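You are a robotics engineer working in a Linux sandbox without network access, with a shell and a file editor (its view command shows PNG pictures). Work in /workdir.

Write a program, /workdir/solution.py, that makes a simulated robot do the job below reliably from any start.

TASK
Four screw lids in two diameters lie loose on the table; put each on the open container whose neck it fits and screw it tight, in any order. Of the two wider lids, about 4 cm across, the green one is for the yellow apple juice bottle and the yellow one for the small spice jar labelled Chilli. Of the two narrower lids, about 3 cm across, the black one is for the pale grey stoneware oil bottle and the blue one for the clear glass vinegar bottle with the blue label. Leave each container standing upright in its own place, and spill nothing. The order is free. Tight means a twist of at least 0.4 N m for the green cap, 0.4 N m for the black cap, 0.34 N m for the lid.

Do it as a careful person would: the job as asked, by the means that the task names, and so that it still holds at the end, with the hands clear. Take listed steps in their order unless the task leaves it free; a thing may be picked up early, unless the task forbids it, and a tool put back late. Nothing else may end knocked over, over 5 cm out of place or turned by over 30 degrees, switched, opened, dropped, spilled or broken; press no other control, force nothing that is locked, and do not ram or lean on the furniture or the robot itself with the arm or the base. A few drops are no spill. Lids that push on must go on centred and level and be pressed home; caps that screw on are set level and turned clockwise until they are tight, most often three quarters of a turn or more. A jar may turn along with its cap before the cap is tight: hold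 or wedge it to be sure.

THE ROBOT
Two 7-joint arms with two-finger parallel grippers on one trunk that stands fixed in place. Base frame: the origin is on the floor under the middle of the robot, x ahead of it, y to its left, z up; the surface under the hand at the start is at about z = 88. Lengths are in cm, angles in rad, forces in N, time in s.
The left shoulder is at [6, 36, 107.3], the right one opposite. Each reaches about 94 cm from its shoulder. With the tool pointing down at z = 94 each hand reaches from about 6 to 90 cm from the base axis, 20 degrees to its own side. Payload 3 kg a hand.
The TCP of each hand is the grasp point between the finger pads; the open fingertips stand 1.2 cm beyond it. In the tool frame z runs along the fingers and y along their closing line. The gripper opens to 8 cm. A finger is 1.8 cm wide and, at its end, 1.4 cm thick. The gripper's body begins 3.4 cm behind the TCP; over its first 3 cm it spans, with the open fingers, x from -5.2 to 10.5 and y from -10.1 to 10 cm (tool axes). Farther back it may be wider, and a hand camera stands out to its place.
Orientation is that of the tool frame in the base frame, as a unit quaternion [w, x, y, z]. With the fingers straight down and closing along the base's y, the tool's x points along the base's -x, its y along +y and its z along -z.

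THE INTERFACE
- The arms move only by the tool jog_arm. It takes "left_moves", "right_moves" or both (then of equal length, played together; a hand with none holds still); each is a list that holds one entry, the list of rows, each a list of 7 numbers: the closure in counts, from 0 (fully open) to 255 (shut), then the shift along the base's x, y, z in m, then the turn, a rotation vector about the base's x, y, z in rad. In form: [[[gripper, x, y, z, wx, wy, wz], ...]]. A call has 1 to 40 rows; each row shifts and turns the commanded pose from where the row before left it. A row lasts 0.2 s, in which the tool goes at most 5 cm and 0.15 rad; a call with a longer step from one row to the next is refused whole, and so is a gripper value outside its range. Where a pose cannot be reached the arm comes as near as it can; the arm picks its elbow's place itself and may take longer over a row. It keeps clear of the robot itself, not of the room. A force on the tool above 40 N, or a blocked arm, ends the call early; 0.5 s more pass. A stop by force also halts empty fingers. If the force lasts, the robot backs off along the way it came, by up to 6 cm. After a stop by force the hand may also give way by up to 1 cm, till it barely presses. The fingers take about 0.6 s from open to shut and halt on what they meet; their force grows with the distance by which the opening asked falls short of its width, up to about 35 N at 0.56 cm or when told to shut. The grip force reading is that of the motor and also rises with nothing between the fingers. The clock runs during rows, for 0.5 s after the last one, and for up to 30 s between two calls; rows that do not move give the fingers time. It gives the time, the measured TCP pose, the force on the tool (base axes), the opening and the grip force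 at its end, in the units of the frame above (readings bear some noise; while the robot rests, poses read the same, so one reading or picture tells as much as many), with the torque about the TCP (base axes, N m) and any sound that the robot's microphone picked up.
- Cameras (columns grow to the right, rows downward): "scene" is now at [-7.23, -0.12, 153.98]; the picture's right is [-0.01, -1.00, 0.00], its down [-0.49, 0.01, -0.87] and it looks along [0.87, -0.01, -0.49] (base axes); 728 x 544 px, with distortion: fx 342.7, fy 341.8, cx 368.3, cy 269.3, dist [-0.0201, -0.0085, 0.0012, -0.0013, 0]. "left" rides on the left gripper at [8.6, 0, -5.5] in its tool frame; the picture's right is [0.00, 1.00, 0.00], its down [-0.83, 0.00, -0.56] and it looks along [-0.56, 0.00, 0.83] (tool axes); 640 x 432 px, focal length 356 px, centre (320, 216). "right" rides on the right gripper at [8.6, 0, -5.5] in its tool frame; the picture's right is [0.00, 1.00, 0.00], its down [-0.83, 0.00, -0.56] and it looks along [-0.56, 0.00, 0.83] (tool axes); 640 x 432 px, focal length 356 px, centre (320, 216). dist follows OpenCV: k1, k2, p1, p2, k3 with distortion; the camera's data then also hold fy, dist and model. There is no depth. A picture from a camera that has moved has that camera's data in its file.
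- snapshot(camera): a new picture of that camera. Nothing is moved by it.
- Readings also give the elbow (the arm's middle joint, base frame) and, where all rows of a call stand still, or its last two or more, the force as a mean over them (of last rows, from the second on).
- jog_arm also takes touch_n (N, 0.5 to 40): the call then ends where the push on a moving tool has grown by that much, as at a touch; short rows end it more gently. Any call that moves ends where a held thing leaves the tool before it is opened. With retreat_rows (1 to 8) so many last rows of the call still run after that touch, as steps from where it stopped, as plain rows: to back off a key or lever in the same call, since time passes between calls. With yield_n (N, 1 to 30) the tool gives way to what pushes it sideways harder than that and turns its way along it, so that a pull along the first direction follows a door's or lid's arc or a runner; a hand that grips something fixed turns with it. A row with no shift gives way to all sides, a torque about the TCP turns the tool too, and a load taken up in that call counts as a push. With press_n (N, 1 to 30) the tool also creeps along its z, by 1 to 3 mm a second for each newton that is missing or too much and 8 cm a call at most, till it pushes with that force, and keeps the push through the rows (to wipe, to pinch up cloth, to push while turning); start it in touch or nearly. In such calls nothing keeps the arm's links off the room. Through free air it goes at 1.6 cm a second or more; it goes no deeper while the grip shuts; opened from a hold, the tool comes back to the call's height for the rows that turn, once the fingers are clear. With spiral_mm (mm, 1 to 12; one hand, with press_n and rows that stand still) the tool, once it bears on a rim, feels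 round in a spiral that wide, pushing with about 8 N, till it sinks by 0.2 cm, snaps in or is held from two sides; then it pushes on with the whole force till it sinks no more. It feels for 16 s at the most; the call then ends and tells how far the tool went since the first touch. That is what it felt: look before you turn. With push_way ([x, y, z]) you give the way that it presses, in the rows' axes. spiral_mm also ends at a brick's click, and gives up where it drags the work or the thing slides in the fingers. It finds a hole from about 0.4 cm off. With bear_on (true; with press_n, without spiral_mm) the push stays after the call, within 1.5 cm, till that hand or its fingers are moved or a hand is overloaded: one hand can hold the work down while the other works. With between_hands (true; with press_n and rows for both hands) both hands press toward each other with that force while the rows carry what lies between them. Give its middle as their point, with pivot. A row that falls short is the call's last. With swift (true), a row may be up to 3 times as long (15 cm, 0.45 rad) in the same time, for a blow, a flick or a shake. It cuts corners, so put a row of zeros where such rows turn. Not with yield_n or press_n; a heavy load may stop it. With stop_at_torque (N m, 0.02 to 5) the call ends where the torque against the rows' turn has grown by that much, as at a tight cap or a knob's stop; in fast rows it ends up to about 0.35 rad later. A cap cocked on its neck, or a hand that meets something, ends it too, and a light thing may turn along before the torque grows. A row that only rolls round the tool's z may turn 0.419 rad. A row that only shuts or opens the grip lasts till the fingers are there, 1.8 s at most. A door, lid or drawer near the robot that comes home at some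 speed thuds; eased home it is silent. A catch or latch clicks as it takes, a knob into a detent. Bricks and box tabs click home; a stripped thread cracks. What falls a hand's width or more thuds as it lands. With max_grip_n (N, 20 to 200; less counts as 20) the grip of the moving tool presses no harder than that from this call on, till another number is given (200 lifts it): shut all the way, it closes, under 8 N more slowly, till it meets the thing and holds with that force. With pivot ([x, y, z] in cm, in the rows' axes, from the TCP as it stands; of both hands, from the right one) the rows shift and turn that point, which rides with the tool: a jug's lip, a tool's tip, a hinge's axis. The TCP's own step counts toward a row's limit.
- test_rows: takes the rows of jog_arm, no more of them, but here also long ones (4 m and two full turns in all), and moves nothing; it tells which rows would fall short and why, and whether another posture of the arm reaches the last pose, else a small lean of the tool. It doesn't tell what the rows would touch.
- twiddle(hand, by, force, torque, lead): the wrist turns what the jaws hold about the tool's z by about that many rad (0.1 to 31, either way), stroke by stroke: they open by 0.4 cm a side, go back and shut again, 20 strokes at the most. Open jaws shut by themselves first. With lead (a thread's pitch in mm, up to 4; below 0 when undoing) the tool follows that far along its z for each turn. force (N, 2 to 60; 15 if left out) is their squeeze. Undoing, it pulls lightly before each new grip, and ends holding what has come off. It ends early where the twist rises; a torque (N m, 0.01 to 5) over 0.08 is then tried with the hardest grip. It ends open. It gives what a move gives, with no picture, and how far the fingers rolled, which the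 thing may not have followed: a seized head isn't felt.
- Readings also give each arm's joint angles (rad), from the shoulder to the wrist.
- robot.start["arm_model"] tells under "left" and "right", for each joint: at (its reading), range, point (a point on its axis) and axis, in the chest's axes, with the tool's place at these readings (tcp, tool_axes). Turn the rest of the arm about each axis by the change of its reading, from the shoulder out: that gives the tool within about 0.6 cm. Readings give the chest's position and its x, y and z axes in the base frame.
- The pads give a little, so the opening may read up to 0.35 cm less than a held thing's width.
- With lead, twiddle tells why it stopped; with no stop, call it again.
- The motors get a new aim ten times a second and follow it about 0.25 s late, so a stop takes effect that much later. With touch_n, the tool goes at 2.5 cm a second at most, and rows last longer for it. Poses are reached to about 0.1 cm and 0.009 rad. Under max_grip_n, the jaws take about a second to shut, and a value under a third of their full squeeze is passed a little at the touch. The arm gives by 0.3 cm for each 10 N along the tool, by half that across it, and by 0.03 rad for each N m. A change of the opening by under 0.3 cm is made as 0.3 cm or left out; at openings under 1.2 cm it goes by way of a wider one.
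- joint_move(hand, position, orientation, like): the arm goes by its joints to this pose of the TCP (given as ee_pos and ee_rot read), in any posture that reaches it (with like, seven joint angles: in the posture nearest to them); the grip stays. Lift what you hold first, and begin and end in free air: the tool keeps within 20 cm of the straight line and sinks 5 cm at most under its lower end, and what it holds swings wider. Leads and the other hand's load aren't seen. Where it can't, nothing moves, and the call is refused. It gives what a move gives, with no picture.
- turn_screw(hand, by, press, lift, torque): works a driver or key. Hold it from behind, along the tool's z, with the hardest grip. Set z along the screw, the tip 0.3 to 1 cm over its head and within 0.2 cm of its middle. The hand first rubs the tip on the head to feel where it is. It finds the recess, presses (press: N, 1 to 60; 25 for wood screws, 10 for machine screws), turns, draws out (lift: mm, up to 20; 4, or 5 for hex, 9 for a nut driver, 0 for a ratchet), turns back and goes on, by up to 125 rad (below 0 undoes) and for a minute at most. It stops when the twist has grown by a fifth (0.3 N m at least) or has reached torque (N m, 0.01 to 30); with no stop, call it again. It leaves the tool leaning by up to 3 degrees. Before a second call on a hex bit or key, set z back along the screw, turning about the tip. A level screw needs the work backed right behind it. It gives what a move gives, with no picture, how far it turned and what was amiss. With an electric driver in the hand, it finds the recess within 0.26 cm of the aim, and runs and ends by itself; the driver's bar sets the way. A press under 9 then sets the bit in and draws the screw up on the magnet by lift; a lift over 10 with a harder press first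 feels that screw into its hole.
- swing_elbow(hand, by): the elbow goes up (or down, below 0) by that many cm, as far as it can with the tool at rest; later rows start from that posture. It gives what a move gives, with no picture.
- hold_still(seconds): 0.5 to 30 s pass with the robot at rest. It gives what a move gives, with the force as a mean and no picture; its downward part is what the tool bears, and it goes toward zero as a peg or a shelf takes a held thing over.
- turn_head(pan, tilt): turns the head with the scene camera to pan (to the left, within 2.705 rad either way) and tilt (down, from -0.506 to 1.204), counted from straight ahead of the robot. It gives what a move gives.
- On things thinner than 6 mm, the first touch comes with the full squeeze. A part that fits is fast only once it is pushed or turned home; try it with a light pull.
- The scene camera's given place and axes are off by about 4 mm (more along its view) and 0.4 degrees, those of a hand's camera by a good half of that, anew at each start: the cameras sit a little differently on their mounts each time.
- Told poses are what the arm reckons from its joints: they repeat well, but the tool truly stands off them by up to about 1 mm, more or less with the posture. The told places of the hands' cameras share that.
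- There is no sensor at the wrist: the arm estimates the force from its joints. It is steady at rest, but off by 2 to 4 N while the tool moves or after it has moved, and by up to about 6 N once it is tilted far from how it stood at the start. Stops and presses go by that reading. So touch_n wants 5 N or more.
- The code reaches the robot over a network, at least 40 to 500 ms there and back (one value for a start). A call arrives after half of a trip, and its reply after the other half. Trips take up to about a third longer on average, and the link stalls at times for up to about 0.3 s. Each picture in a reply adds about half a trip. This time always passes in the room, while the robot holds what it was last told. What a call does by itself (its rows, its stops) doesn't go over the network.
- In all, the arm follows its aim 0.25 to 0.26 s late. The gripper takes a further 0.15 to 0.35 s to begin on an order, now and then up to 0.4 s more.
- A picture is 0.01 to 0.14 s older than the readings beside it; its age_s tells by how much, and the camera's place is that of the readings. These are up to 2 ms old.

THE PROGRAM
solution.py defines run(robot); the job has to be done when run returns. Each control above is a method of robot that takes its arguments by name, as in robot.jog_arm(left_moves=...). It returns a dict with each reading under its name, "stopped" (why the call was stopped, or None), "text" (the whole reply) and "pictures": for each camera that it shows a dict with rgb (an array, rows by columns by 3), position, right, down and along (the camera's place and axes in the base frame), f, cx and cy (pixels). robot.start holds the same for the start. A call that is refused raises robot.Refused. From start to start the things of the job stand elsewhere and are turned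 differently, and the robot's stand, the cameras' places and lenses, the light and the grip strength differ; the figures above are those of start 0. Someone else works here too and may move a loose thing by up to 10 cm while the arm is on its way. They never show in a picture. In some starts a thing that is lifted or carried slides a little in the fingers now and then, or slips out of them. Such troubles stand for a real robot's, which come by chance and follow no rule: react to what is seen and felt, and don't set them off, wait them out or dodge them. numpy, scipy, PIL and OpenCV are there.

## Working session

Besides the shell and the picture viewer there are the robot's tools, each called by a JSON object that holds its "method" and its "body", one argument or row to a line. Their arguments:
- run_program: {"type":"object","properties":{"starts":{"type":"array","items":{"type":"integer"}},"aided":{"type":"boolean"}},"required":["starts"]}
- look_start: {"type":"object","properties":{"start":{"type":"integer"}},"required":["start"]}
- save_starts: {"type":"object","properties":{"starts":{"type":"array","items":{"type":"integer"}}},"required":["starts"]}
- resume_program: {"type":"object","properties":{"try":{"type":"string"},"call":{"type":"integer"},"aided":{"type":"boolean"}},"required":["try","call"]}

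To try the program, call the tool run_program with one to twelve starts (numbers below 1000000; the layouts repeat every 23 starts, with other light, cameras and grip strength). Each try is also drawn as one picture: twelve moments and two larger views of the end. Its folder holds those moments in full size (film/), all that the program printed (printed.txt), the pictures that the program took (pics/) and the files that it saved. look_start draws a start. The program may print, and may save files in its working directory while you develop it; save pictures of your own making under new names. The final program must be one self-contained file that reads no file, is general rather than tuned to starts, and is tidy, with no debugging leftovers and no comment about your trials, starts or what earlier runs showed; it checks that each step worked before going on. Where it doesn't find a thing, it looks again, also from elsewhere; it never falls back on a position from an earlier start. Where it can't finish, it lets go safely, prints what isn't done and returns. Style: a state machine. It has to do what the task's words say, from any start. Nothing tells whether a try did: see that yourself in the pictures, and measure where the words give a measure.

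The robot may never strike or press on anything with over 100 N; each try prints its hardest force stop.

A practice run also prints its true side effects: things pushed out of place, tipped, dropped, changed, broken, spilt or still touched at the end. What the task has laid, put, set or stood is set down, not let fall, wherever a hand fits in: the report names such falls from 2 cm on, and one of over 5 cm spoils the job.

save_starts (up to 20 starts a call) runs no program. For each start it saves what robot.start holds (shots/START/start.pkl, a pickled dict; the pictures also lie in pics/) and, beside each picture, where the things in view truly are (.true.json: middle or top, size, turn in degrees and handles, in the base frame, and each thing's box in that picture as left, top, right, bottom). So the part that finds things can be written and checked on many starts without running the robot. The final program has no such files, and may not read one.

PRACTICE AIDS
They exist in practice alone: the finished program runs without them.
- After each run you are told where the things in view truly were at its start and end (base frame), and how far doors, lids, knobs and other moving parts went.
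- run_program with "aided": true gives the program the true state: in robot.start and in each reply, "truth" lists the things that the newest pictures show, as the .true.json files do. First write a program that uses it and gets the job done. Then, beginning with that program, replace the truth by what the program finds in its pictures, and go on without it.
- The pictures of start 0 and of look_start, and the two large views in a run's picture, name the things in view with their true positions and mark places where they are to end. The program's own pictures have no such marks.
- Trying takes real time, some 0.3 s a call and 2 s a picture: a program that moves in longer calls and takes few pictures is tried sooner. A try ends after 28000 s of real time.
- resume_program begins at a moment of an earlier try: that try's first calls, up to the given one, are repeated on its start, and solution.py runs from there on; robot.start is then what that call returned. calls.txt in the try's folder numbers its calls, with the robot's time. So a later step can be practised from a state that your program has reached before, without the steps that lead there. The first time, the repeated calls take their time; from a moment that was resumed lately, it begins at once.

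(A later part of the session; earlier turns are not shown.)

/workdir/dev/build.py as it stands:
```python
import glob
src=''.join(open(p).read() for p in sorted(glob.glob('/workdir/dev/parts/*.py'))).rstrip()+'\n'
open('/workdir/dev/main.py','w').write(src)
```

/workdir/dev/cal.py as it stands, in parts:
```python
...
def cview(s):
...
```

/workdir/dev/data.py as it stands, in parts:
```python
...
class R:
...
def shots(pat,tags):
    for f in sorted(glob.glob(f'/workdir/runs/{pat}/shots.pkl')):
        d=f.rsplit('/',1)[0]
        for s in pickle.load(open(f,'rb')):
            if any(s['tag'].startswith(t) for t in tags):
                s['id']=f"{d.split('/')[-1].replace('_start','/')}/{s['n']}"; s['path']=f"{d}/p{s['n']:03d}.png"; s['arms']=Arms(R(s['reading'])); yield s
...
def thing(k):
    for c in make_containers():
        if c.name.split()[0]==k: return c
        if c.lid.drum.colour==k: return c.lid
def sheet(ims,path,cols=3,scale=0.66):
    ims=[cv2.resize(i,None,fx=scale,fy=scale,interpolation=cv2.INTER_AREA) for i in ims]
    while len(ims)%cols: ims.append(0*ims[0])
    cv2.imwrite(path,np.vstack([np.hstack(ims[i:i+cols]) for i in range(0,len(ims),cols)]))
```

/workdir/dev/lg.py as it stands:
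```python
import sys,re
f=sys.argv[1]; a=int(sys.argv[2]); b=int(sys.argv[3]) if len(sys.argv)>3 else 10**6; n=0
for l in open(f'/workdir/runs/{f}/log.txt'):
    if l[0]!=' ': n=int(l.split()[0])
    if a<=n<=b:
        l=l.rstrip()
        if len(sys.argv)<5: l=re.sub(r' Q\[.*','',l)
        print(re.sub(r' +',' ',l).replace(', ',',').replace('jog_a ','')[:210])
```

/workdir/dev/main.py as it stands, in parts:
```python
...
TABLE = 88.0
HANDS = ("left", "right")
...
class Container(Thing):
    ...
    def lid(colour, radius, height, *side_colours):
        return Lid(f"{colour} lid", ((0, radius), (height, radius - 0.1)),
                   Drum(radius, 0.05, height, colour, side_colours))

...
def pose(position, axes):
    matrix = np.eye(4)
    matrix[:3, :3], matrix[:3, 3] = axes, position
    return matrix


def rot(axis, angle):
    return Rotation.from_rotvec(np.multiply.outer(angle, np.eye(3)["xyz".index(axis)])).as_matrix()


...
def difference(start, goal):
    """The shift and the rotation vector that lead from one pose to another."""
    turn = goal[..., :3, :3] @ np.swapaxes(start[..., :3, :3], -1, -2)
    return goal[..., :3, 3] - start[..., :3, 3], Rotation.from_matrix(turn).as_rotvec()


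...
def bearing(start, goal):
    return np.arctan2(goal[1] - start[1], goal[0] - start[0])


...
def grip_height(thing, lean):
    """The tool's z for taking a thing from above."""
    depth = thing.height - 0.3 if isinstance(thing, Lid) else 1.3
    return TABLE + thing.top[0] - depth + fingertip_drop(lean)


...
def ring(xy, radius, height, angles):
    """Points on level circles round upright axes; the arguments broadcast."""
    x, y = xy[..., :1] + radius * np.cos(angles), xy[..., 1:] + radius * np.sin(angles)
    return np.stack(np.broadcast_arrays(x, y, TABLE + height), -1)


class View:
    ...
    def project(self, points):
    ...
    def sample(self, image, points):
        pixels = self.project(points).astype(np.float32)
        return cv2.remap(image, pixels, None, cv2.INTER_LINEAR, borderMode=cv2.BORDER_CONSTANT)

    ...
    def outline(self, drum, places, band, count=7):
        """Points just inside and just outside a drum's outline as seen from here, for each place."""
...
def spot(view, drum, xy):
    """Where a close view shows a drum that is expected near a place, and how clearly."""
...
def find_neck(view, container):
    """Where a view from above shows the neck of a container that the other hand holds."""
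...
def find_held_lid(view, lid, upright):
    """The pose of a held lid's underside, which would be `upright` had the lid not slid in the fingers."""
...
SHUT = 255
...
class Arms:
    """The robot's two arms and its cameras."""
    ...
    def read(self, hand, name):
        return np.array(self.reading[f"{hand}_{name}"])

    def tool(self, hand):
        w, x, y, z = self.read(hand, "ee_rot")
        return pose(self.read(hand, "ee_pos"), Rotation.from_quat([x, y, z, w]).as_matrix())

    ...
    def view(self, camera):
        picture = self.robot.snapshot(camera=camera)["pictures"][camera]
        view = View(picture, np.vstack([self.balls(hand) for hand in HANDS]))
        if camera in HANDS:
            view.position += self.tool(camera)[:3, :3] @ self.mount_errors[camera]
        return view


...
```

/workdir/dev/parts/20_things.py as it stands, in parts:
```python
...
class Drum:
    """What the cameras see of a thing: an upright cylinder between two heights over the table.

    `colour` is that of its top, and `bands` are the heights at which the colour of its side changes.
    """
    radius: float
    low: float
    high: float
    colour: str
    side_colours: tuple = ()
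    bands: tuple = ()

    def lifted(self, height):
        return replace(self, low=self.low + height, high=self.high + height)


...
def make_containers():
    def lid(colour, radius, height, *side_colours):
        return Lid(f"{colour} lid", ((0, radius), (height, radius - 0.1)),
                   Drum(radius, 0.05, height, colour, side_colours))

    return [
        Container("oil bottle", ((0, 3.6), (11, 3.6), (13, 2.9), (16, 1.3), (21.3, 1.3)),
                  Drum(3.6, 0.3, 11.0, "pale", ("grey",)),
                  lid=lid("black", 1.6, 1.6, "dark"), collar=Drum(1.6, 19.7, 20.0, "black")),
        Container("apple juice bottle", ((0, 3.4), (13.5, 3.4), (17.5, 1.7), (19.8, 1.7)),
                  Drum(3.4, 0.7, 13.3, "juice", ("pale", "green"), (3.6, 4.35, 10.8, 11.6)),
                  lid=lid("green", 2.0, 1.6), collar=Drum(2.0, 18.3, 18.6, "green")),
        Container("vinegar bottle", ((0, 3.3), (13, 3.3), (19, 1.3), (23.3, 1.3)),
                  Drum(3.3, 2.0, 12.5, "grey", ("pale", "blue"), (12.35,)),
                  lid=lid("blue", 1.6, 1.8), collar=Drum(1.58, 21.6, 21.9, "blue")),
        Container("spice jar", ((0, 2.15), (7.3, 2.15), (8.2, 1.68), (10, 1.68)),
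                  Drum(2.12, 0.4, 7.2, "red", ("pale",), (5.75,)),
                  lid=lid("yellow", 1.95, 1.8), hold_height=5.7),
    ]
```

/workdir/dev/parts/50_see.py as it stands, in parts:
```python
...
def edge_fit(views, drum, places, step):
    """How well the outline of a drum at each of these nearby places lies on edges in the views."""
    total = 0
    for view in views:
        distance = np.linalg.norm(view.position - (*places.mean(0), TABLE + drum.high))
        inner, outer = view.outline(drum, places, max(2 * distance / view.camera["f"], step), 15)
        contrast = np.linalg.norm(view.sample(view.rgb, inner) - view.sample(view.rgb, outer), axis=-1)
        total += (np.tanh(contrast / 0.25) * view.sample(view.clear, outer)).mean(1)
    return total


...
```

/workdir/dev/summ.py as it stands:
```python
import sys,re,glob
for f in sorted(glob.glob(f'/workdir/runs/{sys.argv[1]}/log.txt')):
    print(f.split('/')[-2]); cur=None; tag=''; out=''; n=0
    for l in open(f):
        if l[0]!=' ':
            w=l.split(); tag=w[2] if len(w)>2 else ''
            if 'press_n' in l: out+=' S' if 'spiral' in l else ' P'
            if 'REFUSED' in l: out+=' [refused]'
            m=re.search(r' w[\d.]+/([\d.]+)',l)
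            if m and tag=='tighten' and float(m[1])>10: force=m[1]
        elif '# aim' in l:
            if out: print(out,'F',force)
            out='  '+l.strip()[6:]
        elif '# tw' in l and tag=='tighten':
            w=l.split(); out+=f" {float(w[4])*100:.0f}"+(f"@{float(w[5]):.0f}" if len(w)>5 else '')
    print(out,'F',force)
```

```bash
cd /workdir/dev; for r in 017_start100 017_start101; do n=$(grep -n 'held thing' ../runs/$r/log.txt | head -1 | cut -d: -f2 | cut -d' ' -f1); echo $r $n; python3 lg.py $r $((n-2)) $((n+9)) | cut -c1-190; done
```

```text
017_start100 77
75 t166 fetch:green l g64 n6 d[ 0.06 0.03 -2.48] w-0.00 -> [49.99,30.01,89.52] F[0.6,-0.8,2.5] T-0.07 w5.99/0.0 
76 t168 fetch:green l g255 n3 d[0. 0. 0.] w0.00 -> [50.0,30.02,89.52] F[0.5,-0.1,1.3] T-0.03 w3.85/37.3 
77 t170 fetch:green l g255 n22 d[ 0. 0. 30.48] w0.00 -> [49.95,29.95,104.57] F[1.1,-0.6,1.1] T-0.11 w0.0/28.8 stopped in row 11 (left hand): the held thing left the tool; the comma
78 t172 release l g64 n3 d[0. 0. 0.] w0.00 -> [49.98,29.94,104.52] F[0.3,-0.7,1.3] T-0.13 w5.99/0.1 
79 t176 release l g64 n12 d[ 0. 0. 15.48] w0.00 -> [49.97,29.99,120.09] F[-0.3,-0.2,-0.1] T-0.09 w5.99/0.0 
80 t177 release joint l -> [43.74,34.52,126.85] F[1.6,1.5,1.5] T-0.16 w5.99/0.1 
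81 t178 release joint l -> [36.16,38.17,131.92] F[1.4,-0.8,0.3] T0.08 w5.99/0.1 
82 snap scene survey
83 snap left survey
84 snap right survey
85 t182 fetch l g64 n3 d[0. 0. 0.] w0.00 -> [36.15,38.17,131.83] F[1.1,-0.1,0.5] T0.09 w5.99/0.1 
86 t184 fetch joint l -> [43.85,34.54,126.86] F[0.5,-0.1,2.4] T-0.13 w5.99/0.1 
017_start101 17
15 t25 fetch:blue r g89 n6 d[ 0. 0.02 -2.42] w0.00 -> [44.82,-18.18,89.61] F[-1.2,0.0,0.9] T0.0 w5.2/0.1 
16 t27 fetch:blue r g255 n3 d[0. 0. 0.] w0.00 -> [44.83,-18.17,89.62] F[-0.6,-0.5,1.6] T-0.06 w3.1/29.1 
17 t30 fetch:blue r g255 n22 d[ 0. 0. 30.38] w0.00 -> [44.79,-18.17,112.64] F[-0.9,0.2,1.4] T-0.03 w0.0/22.9 stopped in row 16 (right hand): the held thing left the tool; the comm
 blue [44.9,-18.2,89.3] tilt 0 yaw -100.0
18 t32 release r g89 n3 d[0. 0. 0.] w0.00 -> [44.8,-18.18,112.61] F[-0.9,0.5,1.4] T0.0 w5.17/0.0 
 blue [44.9,-18.2,88.9] tilt 0 yaw -100.0
19 t34 release r g89 n6 d[0. 0. 7.39] w0.00 -> [44.73,-18.18,120.04] F[-1.0,0.7,0.4] T-0.09 w5.17/0.1 
20 t35 release joint r -> [41.99,-28.48,127.03] F[-1.3,0.0,1.1] T-0.05 w5.17/0.1 
21 t36 release joint r -> [36.14,-38.25,131.92] F[-1.2,0.1,0.8] T-0.07 w5.17/0.1 
22 snap scene survey
23 snap left survey
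24 snap right survey
25 t40 fetch r g89 n3 d[0. 0. 0.] w0.00 -> [36.15,-38.24,131.93] F[-1.1,0.0,1.1] T-0.06 w5.17/0.0 
26 t42 fetch joint r -> [41.94,-28.05,127.15] F[-2.0,0.4,1.3] T0.03 w5.17/0.1 
```

```bash
cd /workdir/dev; python3 summ.py '017*' | cut -c1-200
```

```text
017_start100
  oil [-0.12  0.01  0.02] 0 P 7@263 -1@263 30@260 41@256 57@252 65@248 62@244 F 36.8
  apple [-0.1   0.15  0.07] 0 P S -22@73 -30@73 7@70 21@66 33@62 37@61 38@60 F 35.8
  vinegar [0.11 0.01 0.14] 0 P S 16@260 5@260 51@259 58@259 44@259 80@259 81@259 72@259 F 37.2
  spice [0.03 0.01 0.09] 0 P S 10@8 2@8 43@5 57@1 55@356 72@355 63@355 74@355 F 37.3
017_start101
  vinegar [ 0.25 -0.33  0.29] 0 P S 4@38 2@38 25@34 36@29 42@25 45@25 49@25 68@26 67@26 56@25 F 29.5
  oil [-0.02 -0.03 -0.03] 0 P -2@78 -6@78 30@74 36@70 61@68 50@68 37@67 59@66 75@63 59@58 F 29.1
  spice [ 0.09 -0.08  0.05] 5 P S 11@118 13@118 60@115 65@110 66@107 96@104 F 29.2
  apple [-0.11  0.14  0.04] 1 P S 23@46 19@46 64@44 75@40 76@38 69@38 80@37 85@33 91@31 F 27.8
017_start102
  oil [-0.01 -0.11  0.08] 1 P 6@56 -2@56 44@56 55@54 66@49 69@47 F 43.2
  apple [0.1  0.23 0.06] 1 P S 26@36 24@36 82@33 91@29 94@25 F 43.7
  spice [ 0.05 -0.07  0.15] 1 P 16@90 17@90 17@85 19@80 24@76 20@71 18@67 13@62 19@58 16@53 12@48 20@44 18@39 18@35 18@35 20@35 20@256 18@256 52@254 61@249 74@245 80@240 92@239 F 43.5
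  vinegar [0.46 0.06 0.14] 1 P S -21@77 -22@77 9@74 7@70 26@65 30@65 42@65 49@65 54@65 F 43.9
017_start103
  oil [-0.06 -0.07  0.01] 0 P -17@320 -20@320 9@317 17@315 18@313 26@309 41@306 37@302 40@299 F 30.9
  apple [-0.04  0.09  0.01] 0 P S 21@153 23@153 61@150 75@146 84@143 86@139 F 31.2
  vinegar [0.08 0.14 0.18] 1 P S 14@299 13@299 33@296 42@292 40@287 64@287 59@287 91@287 85@287 71@286 [refused] F 31.0
  spice [-0.03  0.11  0.05] 0 P S 33@5 31@5 57@5 71@2 83@358 87@354 99@350 112@350 F 31.1
017_start104
  oil [0.05 0.07 0.06] 0 P 11@12 8@12 78@10 83@6 88@2 F 41.1
  apple [-0.    0.07 -0.01] 0 P S 16@61 25@61 61@58 72@54 83@51 88@46 118@45 F 41.0
  vinegar [0.17 0.12 0.16] 0 P S -7@174 -7@174 1@171 15@167 12@163 19@158 75@156 71@156 69@156 F 41.1
  spice [ 0.   -0.3  -0.03] 4 P S 36@261 15@261 66@258 81@253 84@249 100@244 F 40.4
017_start105
  oil [0.03 0.05 0.05] 0 P -13@176 -26@176 4@172 16@168 25@165 38@161 37@157 33@156 F 37.0
  apple [0.09 0.16 0.02] 1 P S 6@120 5@120 43@117 58@112 68@108 68@104 F 36.7
  vinegar [-0.03  0.31  0.16] 0 P S 49@120 43@120 49@115 48@110 53@106 48@101 39@97 44@92 47@87 42@82 42@78 39@74 43@69 38@64 44@64 40@64 31@345 33@345 94@344 83@344 68@344 94@345 92@344 77@344 73@344
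  spice [ 0.01 -0.11  0.1 ] 0 P S 27@216 32@216 36@212 35@207 53@203 35@198 32@193 45@189 36@184 31@180 39@175 37@171 33@166 36@161 43@162 41@161 38@100 30@100 83@97 104@94 93@89 104@86 F 36.3
017_start106
  vinegar [0.41 0.19 0.19] 0 P S 28@218 31@218 85@216 80@216 70@216 81@217 85@217 82@217 72@216 65@216 79@217 98@216 87@217 78@217 F 30.1
  spice [0.05 0.15 0.17] 0 P S -8@251 -9@251 31@248 39@244 55@240 59@236 61@236 [refused] F 29.9
  oil [ 0.26 -0.02  0.08] 0 P S -30@122 -31@122 12@119 29@115 30@114 21@113 20@113 13@113 27@113 44@110 44@107 F 30.1
  apple [0.2  0.15 0.08] 0 P S -5@151 -9@151 47@149 62@144 67@141 F 30.3
017_start107
  apple [ 0.07  0.1  -0.01] 1 P S -9@138 -8@138 45@135 56@131 61@127 F 35.4
  vinegar [0.21 0.06 0.25] 0 P S 0@124 0@124 34@121 60@121 47@121 37@120 63@120 80@120 65@120 F 35.0
  spice [-0.19 -0.17  0.02] 0 P S -6@145 -11@145 47@141 42@140 37@140 46@137 26@137 53@135 47@133 55@132 F 33.7
  oil [ 0.09 -0.03  0.04] 0 P -5@152 1@152 19@149 41@144 47@140 55@136 44@136 33@137 55@136 66@134 70@130 F 35.2
017_start108
  vinegar [ 0.13 -0.14  0.21] 1 P S F 35.2
  vinegar [ 0.3  -0.06  0.23] 0 P S 20@286 23@286 84@286 102@286 97@285 F 35.2
  apple [ 0.06  0.14 -0.06] 0 P 5@178 6@178 13@173 6@169 10@164 6@159 10@155 7@151 2@145 13@142 5@137 20@132 40@128 46@124 12@123 1@123 -1@119 3@119 49@119 53@115 65@111 82@107 79@104 F 35.5
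  spice [-0.15  0.02 -0.01] 0 P 31@308 27@308 61@305 71@300 81@296 100@291 112@288 116@288 F 33.8
  oil [-0.09  0.15 -0.02] 0 P S 6@63 13@63 57@61 50@57 54@57 71@54 67@50 64@50 F 34.9
017_start109
  oil [-0.04 -0.06 -0.01] 3 P 12@210 7@210 62@208 67@204 75@201 78@197 F 32.9
  apple [0.1  0.2  0.02] 0 P S 27@18 26@18 93@15 100@11 105@7 F 32.9
  vinegar [ 0.07 -0.    0.13] 0 P S 17@237 19@237 84@236 72@237 62@237 69@237 91@237 79@236 68@237 65@237 54@237 75@236 82@236 69@236 F 33.2
  spice [-0.05 -0.22  0.04] 0 P S 9@35 11@35 65@33 74@29 62@29 F 33.3
017_start110
  oil [0.02 0.05 0.14] 1 P -12@198 -12@198 29@195 36@191 48@187 45@184 40@181 F 37.4
  apple [ 0.09  0.02 -0.01] 0 P 15@298 14@298 63@296 78@292 81@287 86@283 F 38.1
  vinegar [-0.03  0.25  0.04] 0 P S -4@5 -7@5 58@5 40@5 36@5 69@5 72@5 51@5 [refused] [refused] F 38.5
  spice [ 0.01 -0.03  0.02] 0 P S 11@259 5@259 36@255 45@252 54@248 67@244 65@245 65@240 F 37.9
017_start111
  oil [-0.06 -0.3   0.09] 0 P S 1@216 -3@216 46@213 51@209 43@209 59@205 69@202 71@198 F 39.2
  apple [0.03 0.16 0.01] 0 P S 22@52 13@52 18@48 20@44 16@39 28@34 19@30 21@25 22@21 20@16 12@12 15@7 12@2 15@358 19@358 15@358 18@343 18@343 62@340 79@336 83@333 92@329 F 39.3
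  vinegar [0.11 0.01 0.13] 0 P S -8@212 -12@212 87@211 53@211 43@211 F 40.2
  spice [ 0.33  0.12 -0.03] 0 P S -17@191 -15@191 27@187 39@183 32@182 46@181 52@177 61@174 F 39.6
```

```bash
cd /workdir/dev; r=017_start108; n=$(grep -n 'spiral' ../runs/$r/log.txt | head -1 | cut -d: -f2 | cut -d' ' -f1); python3 lg.py $r $((n-5)) $((n+22)) | cut -c1-200; grep -a 'snap.*carry' ../runs/017_start10[18]/log.txt; cat data.py cal.py t11.py t17.py
```

```text
30 t56 seat r g255 n6 d[-0.72 -0.36 -3.68] w-0.00 -> [55.42,-32.9,116.31] F[-0.7,-1.1,1.2] T-0.04 w3.08/35.2 | [55.41,-32.65,96.29] F[4.0,-0.9,-3.0] T-0.79 
 blue [55.4,-32.8,115.7] tilt 1 yaw 10.0
31 snap right seat:vinegar
 # aim vinegar [ 0.13 -0.14 0.21] 1
32 t57 seat:vinegar r g255 n4 d[ 0.23 -0.34 -1.79] w-0.00 -> [55.69,-33.24,114.52] F[1.1,-1.7,2.2] T-0.11 w3.08/35.2 | [55.41,-32.65,96.29] F[3.8,-0.9,-3.1] T-0.83 
 blue [55.6,-33.2,113.9] tilt 1 yaw 10.0
33 t59 seat:vinegar r g255 n4 d[-0.04 -0. -1.1 ] w-0.00 -> [55.7,-33.22,113.42] F[2.4,-0.6,2.5] T-0.12 w3.08/34.6 | [55.41,-32.65,96.29] F[3.8,-0.8,-3.0] T-0.82 
 blue [55.6,-33.2,112.8] tilt 1 yaw 10.0
34 t61 seat:vinegar r g255 n10 d[0. 0. 0.] w0.00 {'press_n': 6} -> [55.65,-33.22,112.84] F[1.0,-0.2,6.0] T-0.09 w3.08/34.7 | [55.41,-32.66,96.28] F[4.2,-1.1,-3.0] T-0.82 
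 blue [55.6,-33.2,112.2] tilt 1 yaw 10.0
35 t78 seat:vinegar r g255 n3 d[0. 0. 0.] w0.00 {'press_n': 8,'spiral_mm': 6} -> [56.12,-33.55,112.83] F[4.1,2.1,10.0] T-0.13 w3.08/34.3 | [55.33,-32.68,96.33] F[1.7,-1.9,-1.1] T-0.4 
 blue [56.1,-33.5,112.2] tilt 1 yaw 10.0
36 t80 release r g255 n6 d[0. 0. 7.17] w0.00 -> [55.96,-33.68,119.6] F[0.8,-1.6,0.0] T-0.11 w3.08/34.6 | [55.36,-32.62,96.29] F[2.0,-0.7,-1.6] T-0.52 
 blue [55.9,-33.6,118.9] tilt 1 yaw 10.0
37 t82 release joint r -> [46.67,-37.45,127.02] F[1.5,-2.1,-0.7] T-0.07 w3.08/34.9 | [55.36,-32.63,96.29] F[2.9,-0.4,-2.0] T-0.48 
 blue [46.7,-37.3,126.4] tilt 8 yaw -35.0
38 t83 release joint r -> [36.15,-38.2,131.81] F[3.7,-0.9,0.5] T0.05 w3.08/35.1 | [55.36,-32.63,96.29] F[3.0,0.0,-1.9] T-0.54 
 blue [36.3,-38.1,131.2] tilt 12 yaw -80.0
39 t85 release l g0 n3 d[0. 0. 0.] w0.00 -> [55.37,-32.62,96.29] F[2.6,0.0,-1.9] T-0.56 w7.99/0.0 
40 t87 release l g0 n10 d[-0.77 7.42 -0.03] w0.00 -> [54.6,-25.28,96.32] F[1.2,0.1,-3.2] T-0.41 w7.99/0.0 
41 t88 release l g0 n2 d[ 0.73 0.27 -0.03] w0.00 -> [55.32,-24.93,96.28] F[2.4,0.5,-4.9] T-0.59 w7.99/0.1 
42 t92 release l g0 n19 d[ 0.01 -0.08 25.72] w0.00 -> [55.28,-24.96,122.03] F[4.7,-2.2,-1.2] T-0.9 w7.99/0.0 
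43 t94 release joint l -> [52.54,1.89,133.8] F[3.4,-0.3,-1.9] T-0.54 w7.99/0.1 
44 t97 release joint l -> [36.1,38.22,131.87] F[1.0,-1.9,-1.1] T0.02 w7.99/0.0 
45 snap scene survey
46 snap left survey
47 snap right survey
48 t100 put_down joint r -> [45.04,-27.12,127.54] F[1.1,-1.7,1.6] T0.03 w3.08/35.2 
 blue [45.2,-27.1,126.9] tilt 5 yaw -87.0
49 t101 put_down joint r -> [49.98,-14.07,120.02] F[0.8,-2.3,1.9] T-0.08 w3.08/34.8 
 blue [50.0,-14.0,119.4] tilt 0 yaw -91.0
50 t109 put_down r g255 n33 d[ 0.02 0.07 -27.97] w-0.00 -> [50.0,-13.98,92.17] F[1.4,-0.3,0.9] T-0.12 w3.08/34.8 
 blue [50.0,-14.0,91.5] tilt 0 yaw -91.0
51 t112 put_down r g255 n10 d[ 0. -0.02 -2.47] w-0.00 -> [50.02,-13.98,89.7] F[3.1,-0.4,1.5] T0.07 w3.08/34.8 
 blue [50.1,-14.0,89.1] tilt 0 yaw -91.0
52 t113 put_down r g89 n3 d[0. 0. 0.] w0.00 -> [50.03,-13.98,89.7] F[3.0,-0.4,1.5] T0.07 w5.19/0.1 
 blue [49.9,-13.6,88.9] tilt 0 yaw -92.0
53 t118 survey r g89 n22 d[ 0. 0. 30.3] w0.00 -> [50.0,-14.01,120.01] F[3.3,-2.2,1.1] T-0.25 w5.19/0.1 
54 t120 survey joint r -> [45.04,-27.12,127.57] F[2.2,-2.4,0.6] T-0.11 w5.19/0.2 
55 t122 survey joint r -> [36.16,-38.16,131.89] F[2.3,-2.3,1.2] T-0.02 w5.19/0.0 
56 snap scene survey
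57 snap left survey
../runs/017_start101/log.txt:99 snap left carry:oil
../runs/017_start101/log.txt:179 snap left carry:spice
../runs/017_start101/log.txt:190 snap left carry:spice
../runs/017_start101/log.txt:274 snap left carry:oil
../runs/017_start101/log.txt:408 snap left carry:oil
../runs/017_start101/log.txt:426 snap left carry:spice
../runs/017_start108/log.txt:128 snap left carry:apple
../runs/017_start108/log.txt:227 snap right carry:spice
../runs/017_start108/log.txt:238 snap left carry:spice
../runs/017_start108/log.txt:249 snap left carry:spice
../runs/017_start108/log.txt:267 snap left carry:oil
../runs/017_start108/log.txt:415 snap left carry:oil
../runs/017_start108/log.txt:434 snap left carry:apple
../runs/017_start108/log.txt:454 snap left carry:spice
import sys,glob,pickle,cv2,numpy as np
import main
from main import *
np.set_printoptions(precision=2,suppress=True,linewidth=200)
class R:
    def __init__(s,r): s.start=r
def shots(pat,tags):
    for f in sorted(glob.glob(f'/workdir/runs/{pat}/shots.pkl')):
        d=f.rsplit('/',1)[0]
        for s in pickle.load(open(f,'rb')):
            if any(s['tag'].startswith(t) for t in tags):
                s['id']=f"{d.split('/')[-1].replace('_start','/')}/{s['n']}"; s['path']=f"{d}/p{s['n']:03d}.png"; s['arms']=Arms(R(s['reading'])); yield s
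def pic(s): return dict(s['pic'],rgb=cv2.imread(s['path'])[...,::-1].copy())
def view(s): return View(pic(s),np.vstack([s['arms'].balls(h) for h in HANDS]))
def thing(k):
    for c in make_containers():
        if c.name.split()[0]==k: return c
        if c.lid.drum.colour==k: return c.lid
def sheet(ims,path,cols=3,scale=0.66):
    ims=[cv2.resize(i,None,fx=scale,fy=scale,interpolation=cv2.INTER_AREA) for i in ims]
    while len(ims)%cols: ims.append(0*ims[0])
    cv2.imwrite(path,np.vstack([np.hstack(ims[i:i+cols]) for i in range(0,len(ims),cols)]))
from data import *
_c={}
def cview(s):
    v=view(s); h=s['cam']
    if h!='scene':
        d=s['path'].rsplit('/',1)[0]
        if (d,h) not in _c:
            s0=next(x for x in shots(d.rsplit('/',1)[1],('',)) if x['cam']==h); _c[d,h]=mount_error(view(s0),s0['arms'].tool(h),s0['arms'].width(h))
        v.position=v.position+s['arms'].tool(h)[:3,:3]@_c[d,h]
    return v
from cal import *
import collections,time
rng=np.random.default_rng(0); by=collections.defaultdict(list); t0=time.time(); n=0
for s in shots(sys.argv[1] if len(sys.argv)>1 else '01[1-9]*',('hold:','fetch:','carry:')):
    if s['id'].startswith('013/1/2') and 'blue' in s['tag']: continue
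    k=s['tag'].split(':')[1]; t=thing(k); v=cview(s); tr=np.array(s['truth'][k]['centre'][:2])
    sh,sc=spot(v,t.drum,tr+rng.uniform(-.8,.8,2)); n+=1
    d=tr-v.position[:2]; d/=np.linalg.norm(d); A=np.array([d,[-d[1],d[0]]])
    P=around(tr,5,0.08); P=P[(np.linalg.norm(P-v.position[:2],axis=1)>6)&(np.linalg.norm(P-tr,axis=1)>0.5)]
    inner,_=v.outline(replace(t.drum,bands=()),P,0.45); off=(v.sample(v.colour(t.drum.colour,*t.drum.side_colours),inner).mean(1)*edge_fit([v],t.drum,P,.06)).max()
    by[s['tag'][0]+k].append([*(A@(sh-tr)),sc,off/sc])
    if np.linalg.norm(sh-tr)>0.35: print(s['id'],s['tag'],A@(sh-tr))
for k,r in sorted(by.items()): r=np.array(r); print(k,len(r),'err',r[:,:2].mean(0),r[:,:2].std(0),'score',r[:,2].min().round(2),'ratio',r[:,3].max().round(2))
print((time.time()-t0)/n)
from cal import *
import collections,time
rng=np.random.default_rng(0); by=collections.defaultdict(list)
for s in shots(sys.argv[1] if len(sys.argv)>1 else '01[1-9]*',('seat:',)):
    k=s['tag'].split(':')[1]; t=thing(k); v=cview(s); tr=np.array(s['truth'][k]['centre'][:2]); T=s['arms'].tool(s['cam'])
    t.xy=tr+rng.uniform(-.25,.25,2); n=find_neck(v,t)
    d=tr-v.position[:2]; d/=np.linalg.norm(d); A=np.array([d,[-d[1],d[0]]])
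    lean=np.arcsin(-T[2,0]); lean=0.26 if lean>0.13 else 0
    up=pose(T[:3,3]-(0,0,grip_height(t.lid,lean)-TABLE),rot('z',np.arctan2(T[1,0],T[0,0])))
    P,b,sc=find_held_lid(v,t.lid,up); lt=s['truth'][t.lid.drum.colour]; e=P[:3,3]+P[:3,2]*t.lid.height/2-lt['centre']
    print(s['id'],k[:3],lean,'neck',A@(n-tr),'lid',A@e[:2],e[2].round(2),b,sc.round(2),lt['tilt'])
```

```bash
cd /workdir/dev; export OMP_NUM_THREADS=1 OPENBLAS_NUM_THREADS=1; python3 - <<'E'
s=open('data.py').read()
s=s.replace("s['arms']=Arms(R(s['reading']))","s['arms']=arms(s['reading'])").replace("def shots(","def arms(r):\n    a=Arms.__new__(Arms); a.reading=r; a.closure={h:SHUT if r[h+'_grasp_force']>10 else 0 for h in HANDS}; return a\ndef shots(")
open('data.py','w').write(s)
E
cat > t17.py <<'E'
from cal import *
import collections,time
rng=np.random.default_rng(0); by=collections.defaultdict(list)
for s in shots(sys.argv[1] if len(sys.argv)>1 else '01[5-9]*',('seat:',)):
    k=s['tag'].split(':')[1]; t=thing(k); v=cview(s); tr=np.array(s['truth'][k]['centre'][:2]); T=s['arms'].tool(s['cam'])
    t.xy=tr+rng.uniform(-.25,.25,2); n=find_neck(v,t)
    d=tr-v.position[:2]; d/=np.linalg.norm(d); A=np.array([d,[-d[1],d[0]]])
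    lean=np.arcsin(-T[2,0]); lean=0.26 if lean>0.13 else 0
    up=pose(T[:3,3]-(0,0,grip_height(t.lid,lean)-TABLE),rot('z',np.arctan2(T[1,0],T[0,0])))
    P=find_held_lid(v,t.lid,up); lt=s['truth'][t.lid.drum.colour]; e=P[:3,3]+P[:3,2]*t.lid.height/2-lt['centre']
    e0=up[:3,3]+(0,0,t.lid.height/2)-lt['centre']
    by[k].append([*(A@(n-tr)),*(A@e[:2]),e[2],*(A@(n-tr-e[:2])),*(A@e0[:2]),e0[2],np.degrees(np.linalg.norm(difference(up,P)[1]))-lt['tilt']])
print('neck2 lid3 diff2 plain3 tilt')
for k,r in by.items(): r=np.array(r); print(k[:3],len(r),r.mean(0),'\n    sd',r.std(0))
E
python3 t17.py; python3 t11.py '01[5-9]*'
```

```text
neck2 lid3 diff2 plain3 tilt
oil 16 [-0.03 -0.01  0.11 -0.   -0.07 -0.13 -0.01 -0.03 -0.    0.02  0.31] 
    sd [0.08 0.05 0.11 0.05 0.07 0.1  0.07 0.09 0.04 0.11 1.07]
app 17 [-0.06 -0.03  0.13 -0.02 -0.04 -0.2  -0.01 -0.01 -0.02 -0.01 -0.06] 
    sd [0.1  0.05 0.08 0.04 0.05 0.1  0.04 0.09 0.04 0.06 0.68]
spi 16 [ 0.15  0.04  0.13 -0.   -0.07  0.02  0.04 -0.09 -0.    0.09 -0.22] 
    sd [0.16 0.09 0.13 0.06 0.08 0.19 0.08 0.1  0.05 0.15 1.23]
vin 17 [-0.02 -0.    0.19  0.02 -0.13 -0.21 -0.02 -0.06  0.01  0.02  0.93] 
    sd [0.07 0.05 0.07 0.03 0.07 0.11 0.05 0.05 0.03 0.12 1.29]
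015/11/150 hold:vinegar [0.77 0.12]
017/101/40 hold:vinegar [0.79 0.32]
017/101/179 carry:spice [2.06 0.35]
017/102/149 hold:spice [ 0.38 -0.17]
017/102/212 carry:vinegar [0.34 0.18]
017/102/259 hold:vinegar [0.57 0.29]
017/103/148 hold:vinegar [0.72 0.07]
017/104/215 hold:spice [0.37 0.  ]
017/106/24 hold:vinegar [ 1.27 -0.11]
017/106/106 fetch:yellow [-0.34 -0.12]
017/106/203 hold:oil [0.36 0.05]
017/107/81 hold:vinegar [0.66 0.19]
017/108/227 carry:spice [ 2.56 -0.09]
017/108/238 carry:spice [-3.23  1.1 ]
017/108/434 carry:apple [ 1.53 -0.29]
017/110/173 hold:vinegar [ 0.6  -0.06]
capple 4 err [ 0.4  -0.17] [0.65 0.07] score 0.16 ratio 1.25
cblack 1 err [-0.01 -0.05] [0. 0.] score 0.55 ratio 0.3
cblue 1 err [-0.09  0.05] [0. 0.] score 0.39 ratio 0.88
coil 9 err [ 0.08 -0.04] [0.08 0.07] score 0.47 ratio 0.91
cspice 15 err [0.09 0.06] [1.19 0.31] score 0.18 ratio 1.48
cvinegar 2 err [0.28 0.11] [0.06 0.06] score 0.24 ratio 1.11
fblack 16 err [-0.03 -0.04] [0.07 0.06] score 0.43 ratio 0.53
fblue 18 err [-0.06 -0.01] [0.06 0.05] score 0.47 ratio 0.58
fgreen 18 err [ 0.   -0.03] [0.07 0.05] score 0.31 ratio 0.75
fyellow 16 err [-0.08 -0.02] [0.11 0.05] score 0.36 ratio 0.8
happle 17 err [0.03 0.  ] [0.09 0.08] score 0.31 ratio 0.7
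hoil 16 err [0.12 0.03] [0.08 0.07] score 0.38 ratio 0.8
hspice 16 err [0.1  0.02] [0.14 0.11] score 0.25 ratio 1.11
hvinegar 17 err [0.31 0.05] [0.42 0.14] score 0.31 ratio 1.21
0.3909637813108513
```

```bash
cd /workdir/dev; export OMP_NUM_THREADS=1 OPENBLAS_NUM_THREADS=1; cat > t21.py <<'E'
from cal import *
ids=sys.argv[1:]; ims=[]
for s in shots('01[5-9]*',('hold:','fetch:','carry:')):
    if s['id'] not in ids: continue
    k=s['tag'].split(':')[1]; t=thing(k); v=cview(s); tr=np.array(s['truth'][k]['centre'][:2])
    im=cv2.imread(s['path']); im=(im*(0.6+0.4*v.clear[...,None])).astype(np.uint8)
    sh,sc=spot(v,t.drum,tr)
    for xy,c in ((tr,(0,255,0)),(sh,(255,0,255))):
        i,o=v.outline(t.drum,xy[None],0.0,15)
        for p in v.project(i[0]): cv2.circle(im,tuple(int(x) for x in p),1,c,-1)
    cv2.putText(im,f"{s['id']} {sc:.2f}",(5,20),0,0.6,(255,255,255),2); ims.append(im)
sheet(ims,'/workdir/out/a.png',3,0.8)
E
python3 t21.py 017/101/179 017/108/227 017/108/238 017/106/24 017/101/40 017/103/148
```

```text
(no output)
```

View /workdir/out/a.png

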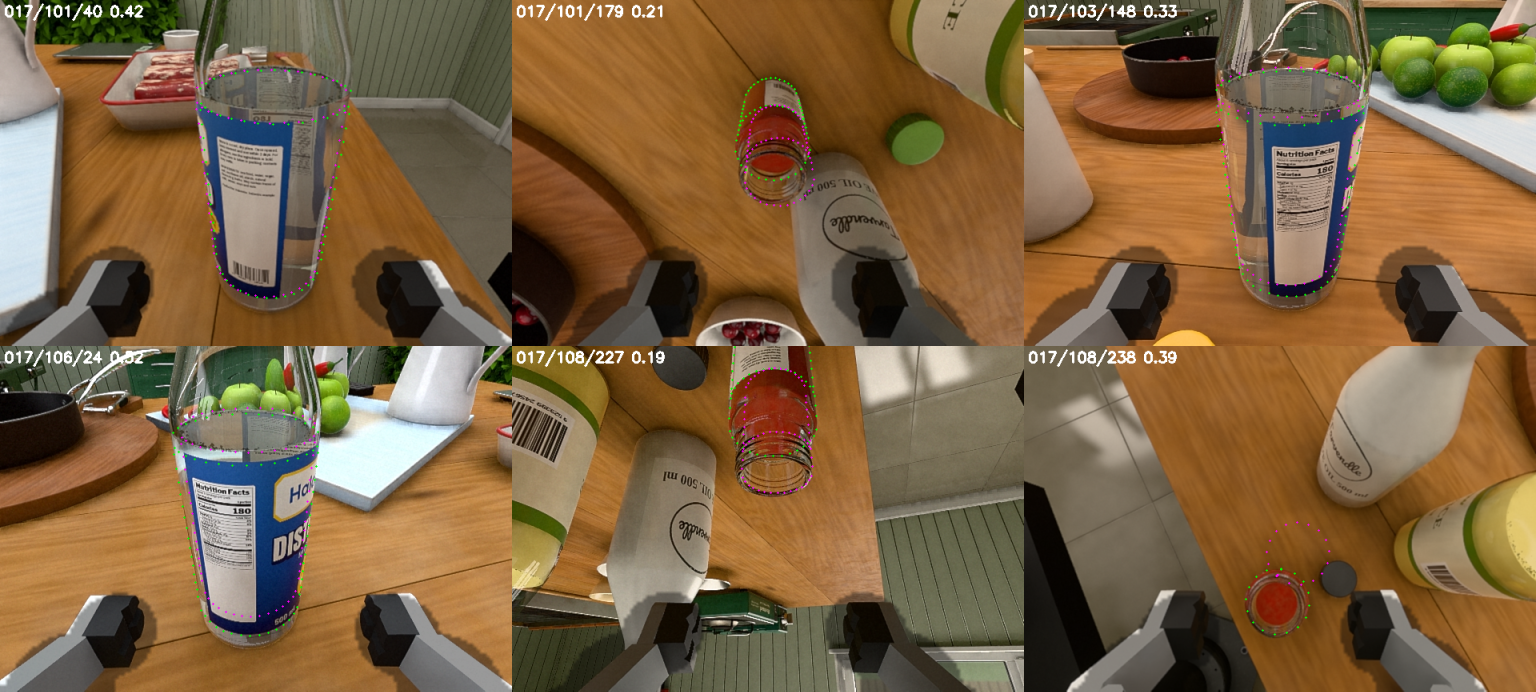

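```bash
cd /workdir/dev; export OMP_NUM_THREADS=1 OPENBLAS_NUM_THREADS=1; cat > t22.py <<'E'
from cal import *
# mean edge contrast over (height, radius) of circles at the true place, near and far halves
k=sys.argv[1]; H=np.arange(*map(float,sys.argv[2].split(',')),0.1); Rr=np.arange(*map(float,sys.argv[3].split(',')),0.04); rows=[]
for tag in sys.argv[4:]:
    acc=np.zeros((2,len(H),len(Rr))); n=0
    for s in shots('01[5-9]*',(tag+':'+k,)):
        t=thing(k); 
        if s['truth'][t.lid.drum.colour]['centre'][2]>95 and tag=='carry': continue
        v=cview(s); tr=np.array(s['truth'][k]['centre'][:2]); f=bearing(tr,v.position); n+=1
        b=2*np.linalg.norm(v.position-(*tr,TABLE+H.mean()))/356*0.6
        for half in (0,1):
            a=f+half*np.pi+np.linspace(-1.2,1.2,21)
            for i,h in enumerate(H):
                I,O=(v.sample(v.rgb,ring(tr[None],Rr[:,None]+o,h,a)) for o in(-b,b))
                acc[half,i]+=np.tanh(np.linalg.norm(I-O,axis=-1)/0.25).mean(1)
    acc/=n; print(tag,n,acc.max((1,2)))
    for half in (0,1):
        im=cv2.applyColorMap((np.clip(acc[half,::-1]/0.7,0,1)*255).astype(np.uint8),cv2.COLORMAP_JET); im=cv2.resize(im,None,fx=7,fy=7,interpolation=0)
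        for i,h in enumerate(H[::-1]):
            if round(h*10)%5==0: cv2.putText(im,f'{h:.1f}',(0,i*7+7),0,0.35,(255,255,255))
        for j,r in enumerate(Rr):
            if j%5==0: cv2.putText(im,f'{r:.1f}',(j*7-4,10),0,0.35,(255,255,255))
        rows.append(im)
cv2.imwrite('/workdir/out/a.png',np.hstack(rows))
E
python3 t22.py spice 5,11 1.2,2.4 carry hold seat
```

```text
carry 7 [0.54 0.46]
hold 16 [0.47 0.35]
seat 16 [0.63 0.73]
```

View /workdir/out/a.png

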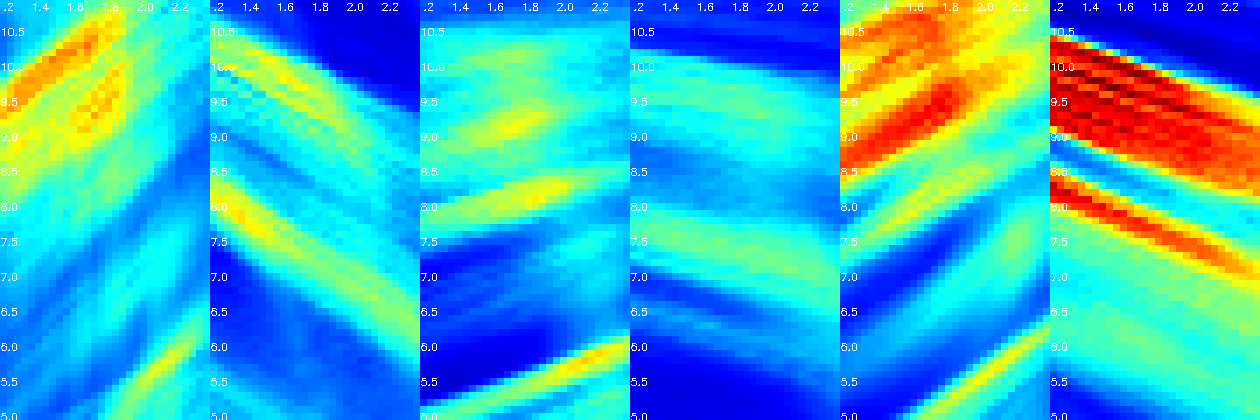

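```bash
cd /workdir/dev; export OMP_NUM_THREADS=1 OPENBLAS_NUM_THREADS=1; python3 t22.py vinegar 0,4.5 2.6,3.8 hold; cp ../out/a.png ../out/b.png;  python3 t22.py vinegar 10.5,15 2.6,3.8 hold; python3 -c "
import cv2,numpy as np
cv2.imwrite('/workdir/out/a.png',np.hstack([cv2.imread('/workdir/out/b.png'),cv2.imread('/workdir/out/a.png')]))"
```

```text
hold 17 [0.48 0.25]
hold 17 [0.41 0.26]
```

View /workdir/out/a.png

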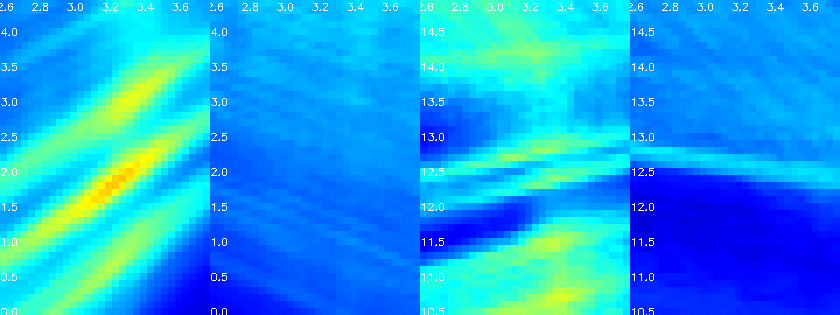

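```bash
cd /workdir/dev; export OMP_NUM_THREADS=1 OPENBLAS_NUM_THREADS=1; python3 - <<'E'
p='parts/20_things.py'; s=open(p).read()
s=s.replace('''    `colour` is that of its top, and `bands` are the heights at which the colour of its side changes.
''','''    `colour` is that of its top, `bands` are the heights of lines round its side, and `neck` is
    a second drum whose edges show in a close view.
''')
s=s.replace('''    bands: tuple = ()

    def lifted''','''    bands: tuple = ()
    neck: "Drum" = None

    def lifted''')
s=s.replace('("pale", "blue"), (12.35,))','("pale", "blue"), (0.95, 2.95, 11.45, 12.35, 12.85))')
s=s.replace('Drum(2.12, 0.4, 7.2, "red", ("pale",), (5.75,)),','Drum(2.12, 0.4, 7.2, "red", ("pale",), (5.75,), Drum(1.7, 9.3, 9.9, "grey", (), (10.15,))),')
open(p,'w').write(s)
p='parts/50_see.py'; s=open(p).read()
s=s.replace('''    for view in views:
        distance = np.linalg.norm(view.position - (*places.mean(0), TABLE + drum.high))
        inner, outer = view.outline(drum, places, max(2 * distance / view.camera["f"], step), 15)
''','''    for view in views:
        distance = np.linalg.norm(view.position - (*places.mean(0), TABLE + drum.high))
        band = max(2 * distance / view.camera["f"], step)
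        outlines = [view.outline(part, places, band, 15) for part in (drum, drum.neck) if part]
        inner, outer = (np.hstack(points) for points in zip(*outlines))
''')
open(p,'w').write(s)
s=open('t11.py').read()
s=s.replace("    sh,sc=spot(v,t.drum","    if isinstance(t,Container) and s['truth'][t.lid.drum.colour]['centre'][2]>95 and s['tag'][0]=='c': t.drum=t.crown; s['tag']='C'+s['tag']\n    sh,sc=spot(v,t.drum")
open('t11.py','w').write(s)
E
python3 build.py; python3 t11.py '01[1-9]*'; python3 t17.py | grep -A1 spi
```

```text
017/101/179 carry:spice [1.98 0.21]
017/102/212 carry:vinegar [0.35 0.17]
017/106/106 fetch:yellow [-0.33 -0.12]
017/108/238 carry:spice [-3.04 -1.12]
Capple 2 err [-0.1  -0.05] [0.02 0.01] score 0.72 ratio 0.41
Coil 5 err [-0.14 -0.04] [0.06 0.04] score 0.57 ratio 0.48
Cspice 8 err [-0.1  -0.04] [0.07 0.08] score 0.54 ratio 0.79
Cvinegar 1 err [-0.09 -0.11] [0. 0.] score 0.83 ratio 0.45
capple 3 err [-0.03 -0.1 ] [0.05 0.01] score 0.2 ratio 1.08
cblack 2 err [-0.01 -0.07] [0.01 0.  ] score 0.57 ratio 0.29
cblue 1 err [-0.1   0.04] [0. 0.] score 0.38 ratio 0.91
coil 4 err [ 0.07 -0.06] [0.08 0.05] score 0.66 ratio 0.74
cspice 7 err [-0.18 -0.19] [1.36 0.39] score 0.17 ratio 1.23
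cvinegar 1 err [0.35 0.17] [0. 0.] score 0.24 ratio 1.05
fblack 24 err [-0.05 -0.02] [0.06 0.06] score 0.43 ratio 0.55
fblue 22 err [-0.08 -0.01] [0.06 0.05] score 0.46 ratio 0.61
fgreen 26 err [-0.   -0.04] [0.08 0.05] score 0.3 ratio 0.75
fyellow 21 err [-0.07 -0.03] [0.11 0.04] score 0.35 ratio 0.81
happle 23 err [0.05 0.01] [0.11 0.08] score 0.31 ratio 0.77
hoil 24 err [0.12 0.01] [0.07 0.07] score 0.38 ratio 0.79
hspice 21 err [0.03 0.03] [0.13 0.1 ] score 0.25 ratio 1.0
hvinegar 21 err [-0.01  0.01] [0.12 0.09] score 0.27 ratio 1.14
0.4376906024085151
spi 16 [ 0.15  0.04  0.13 -0.   -0.07  0.02  0.04 -0.09 -0.    0.09 -0.22] 
    sd [0.16 0.08 0.13 0.06 0.08 0.19 0.08 0.1  0.05 0.15 1.23]
```

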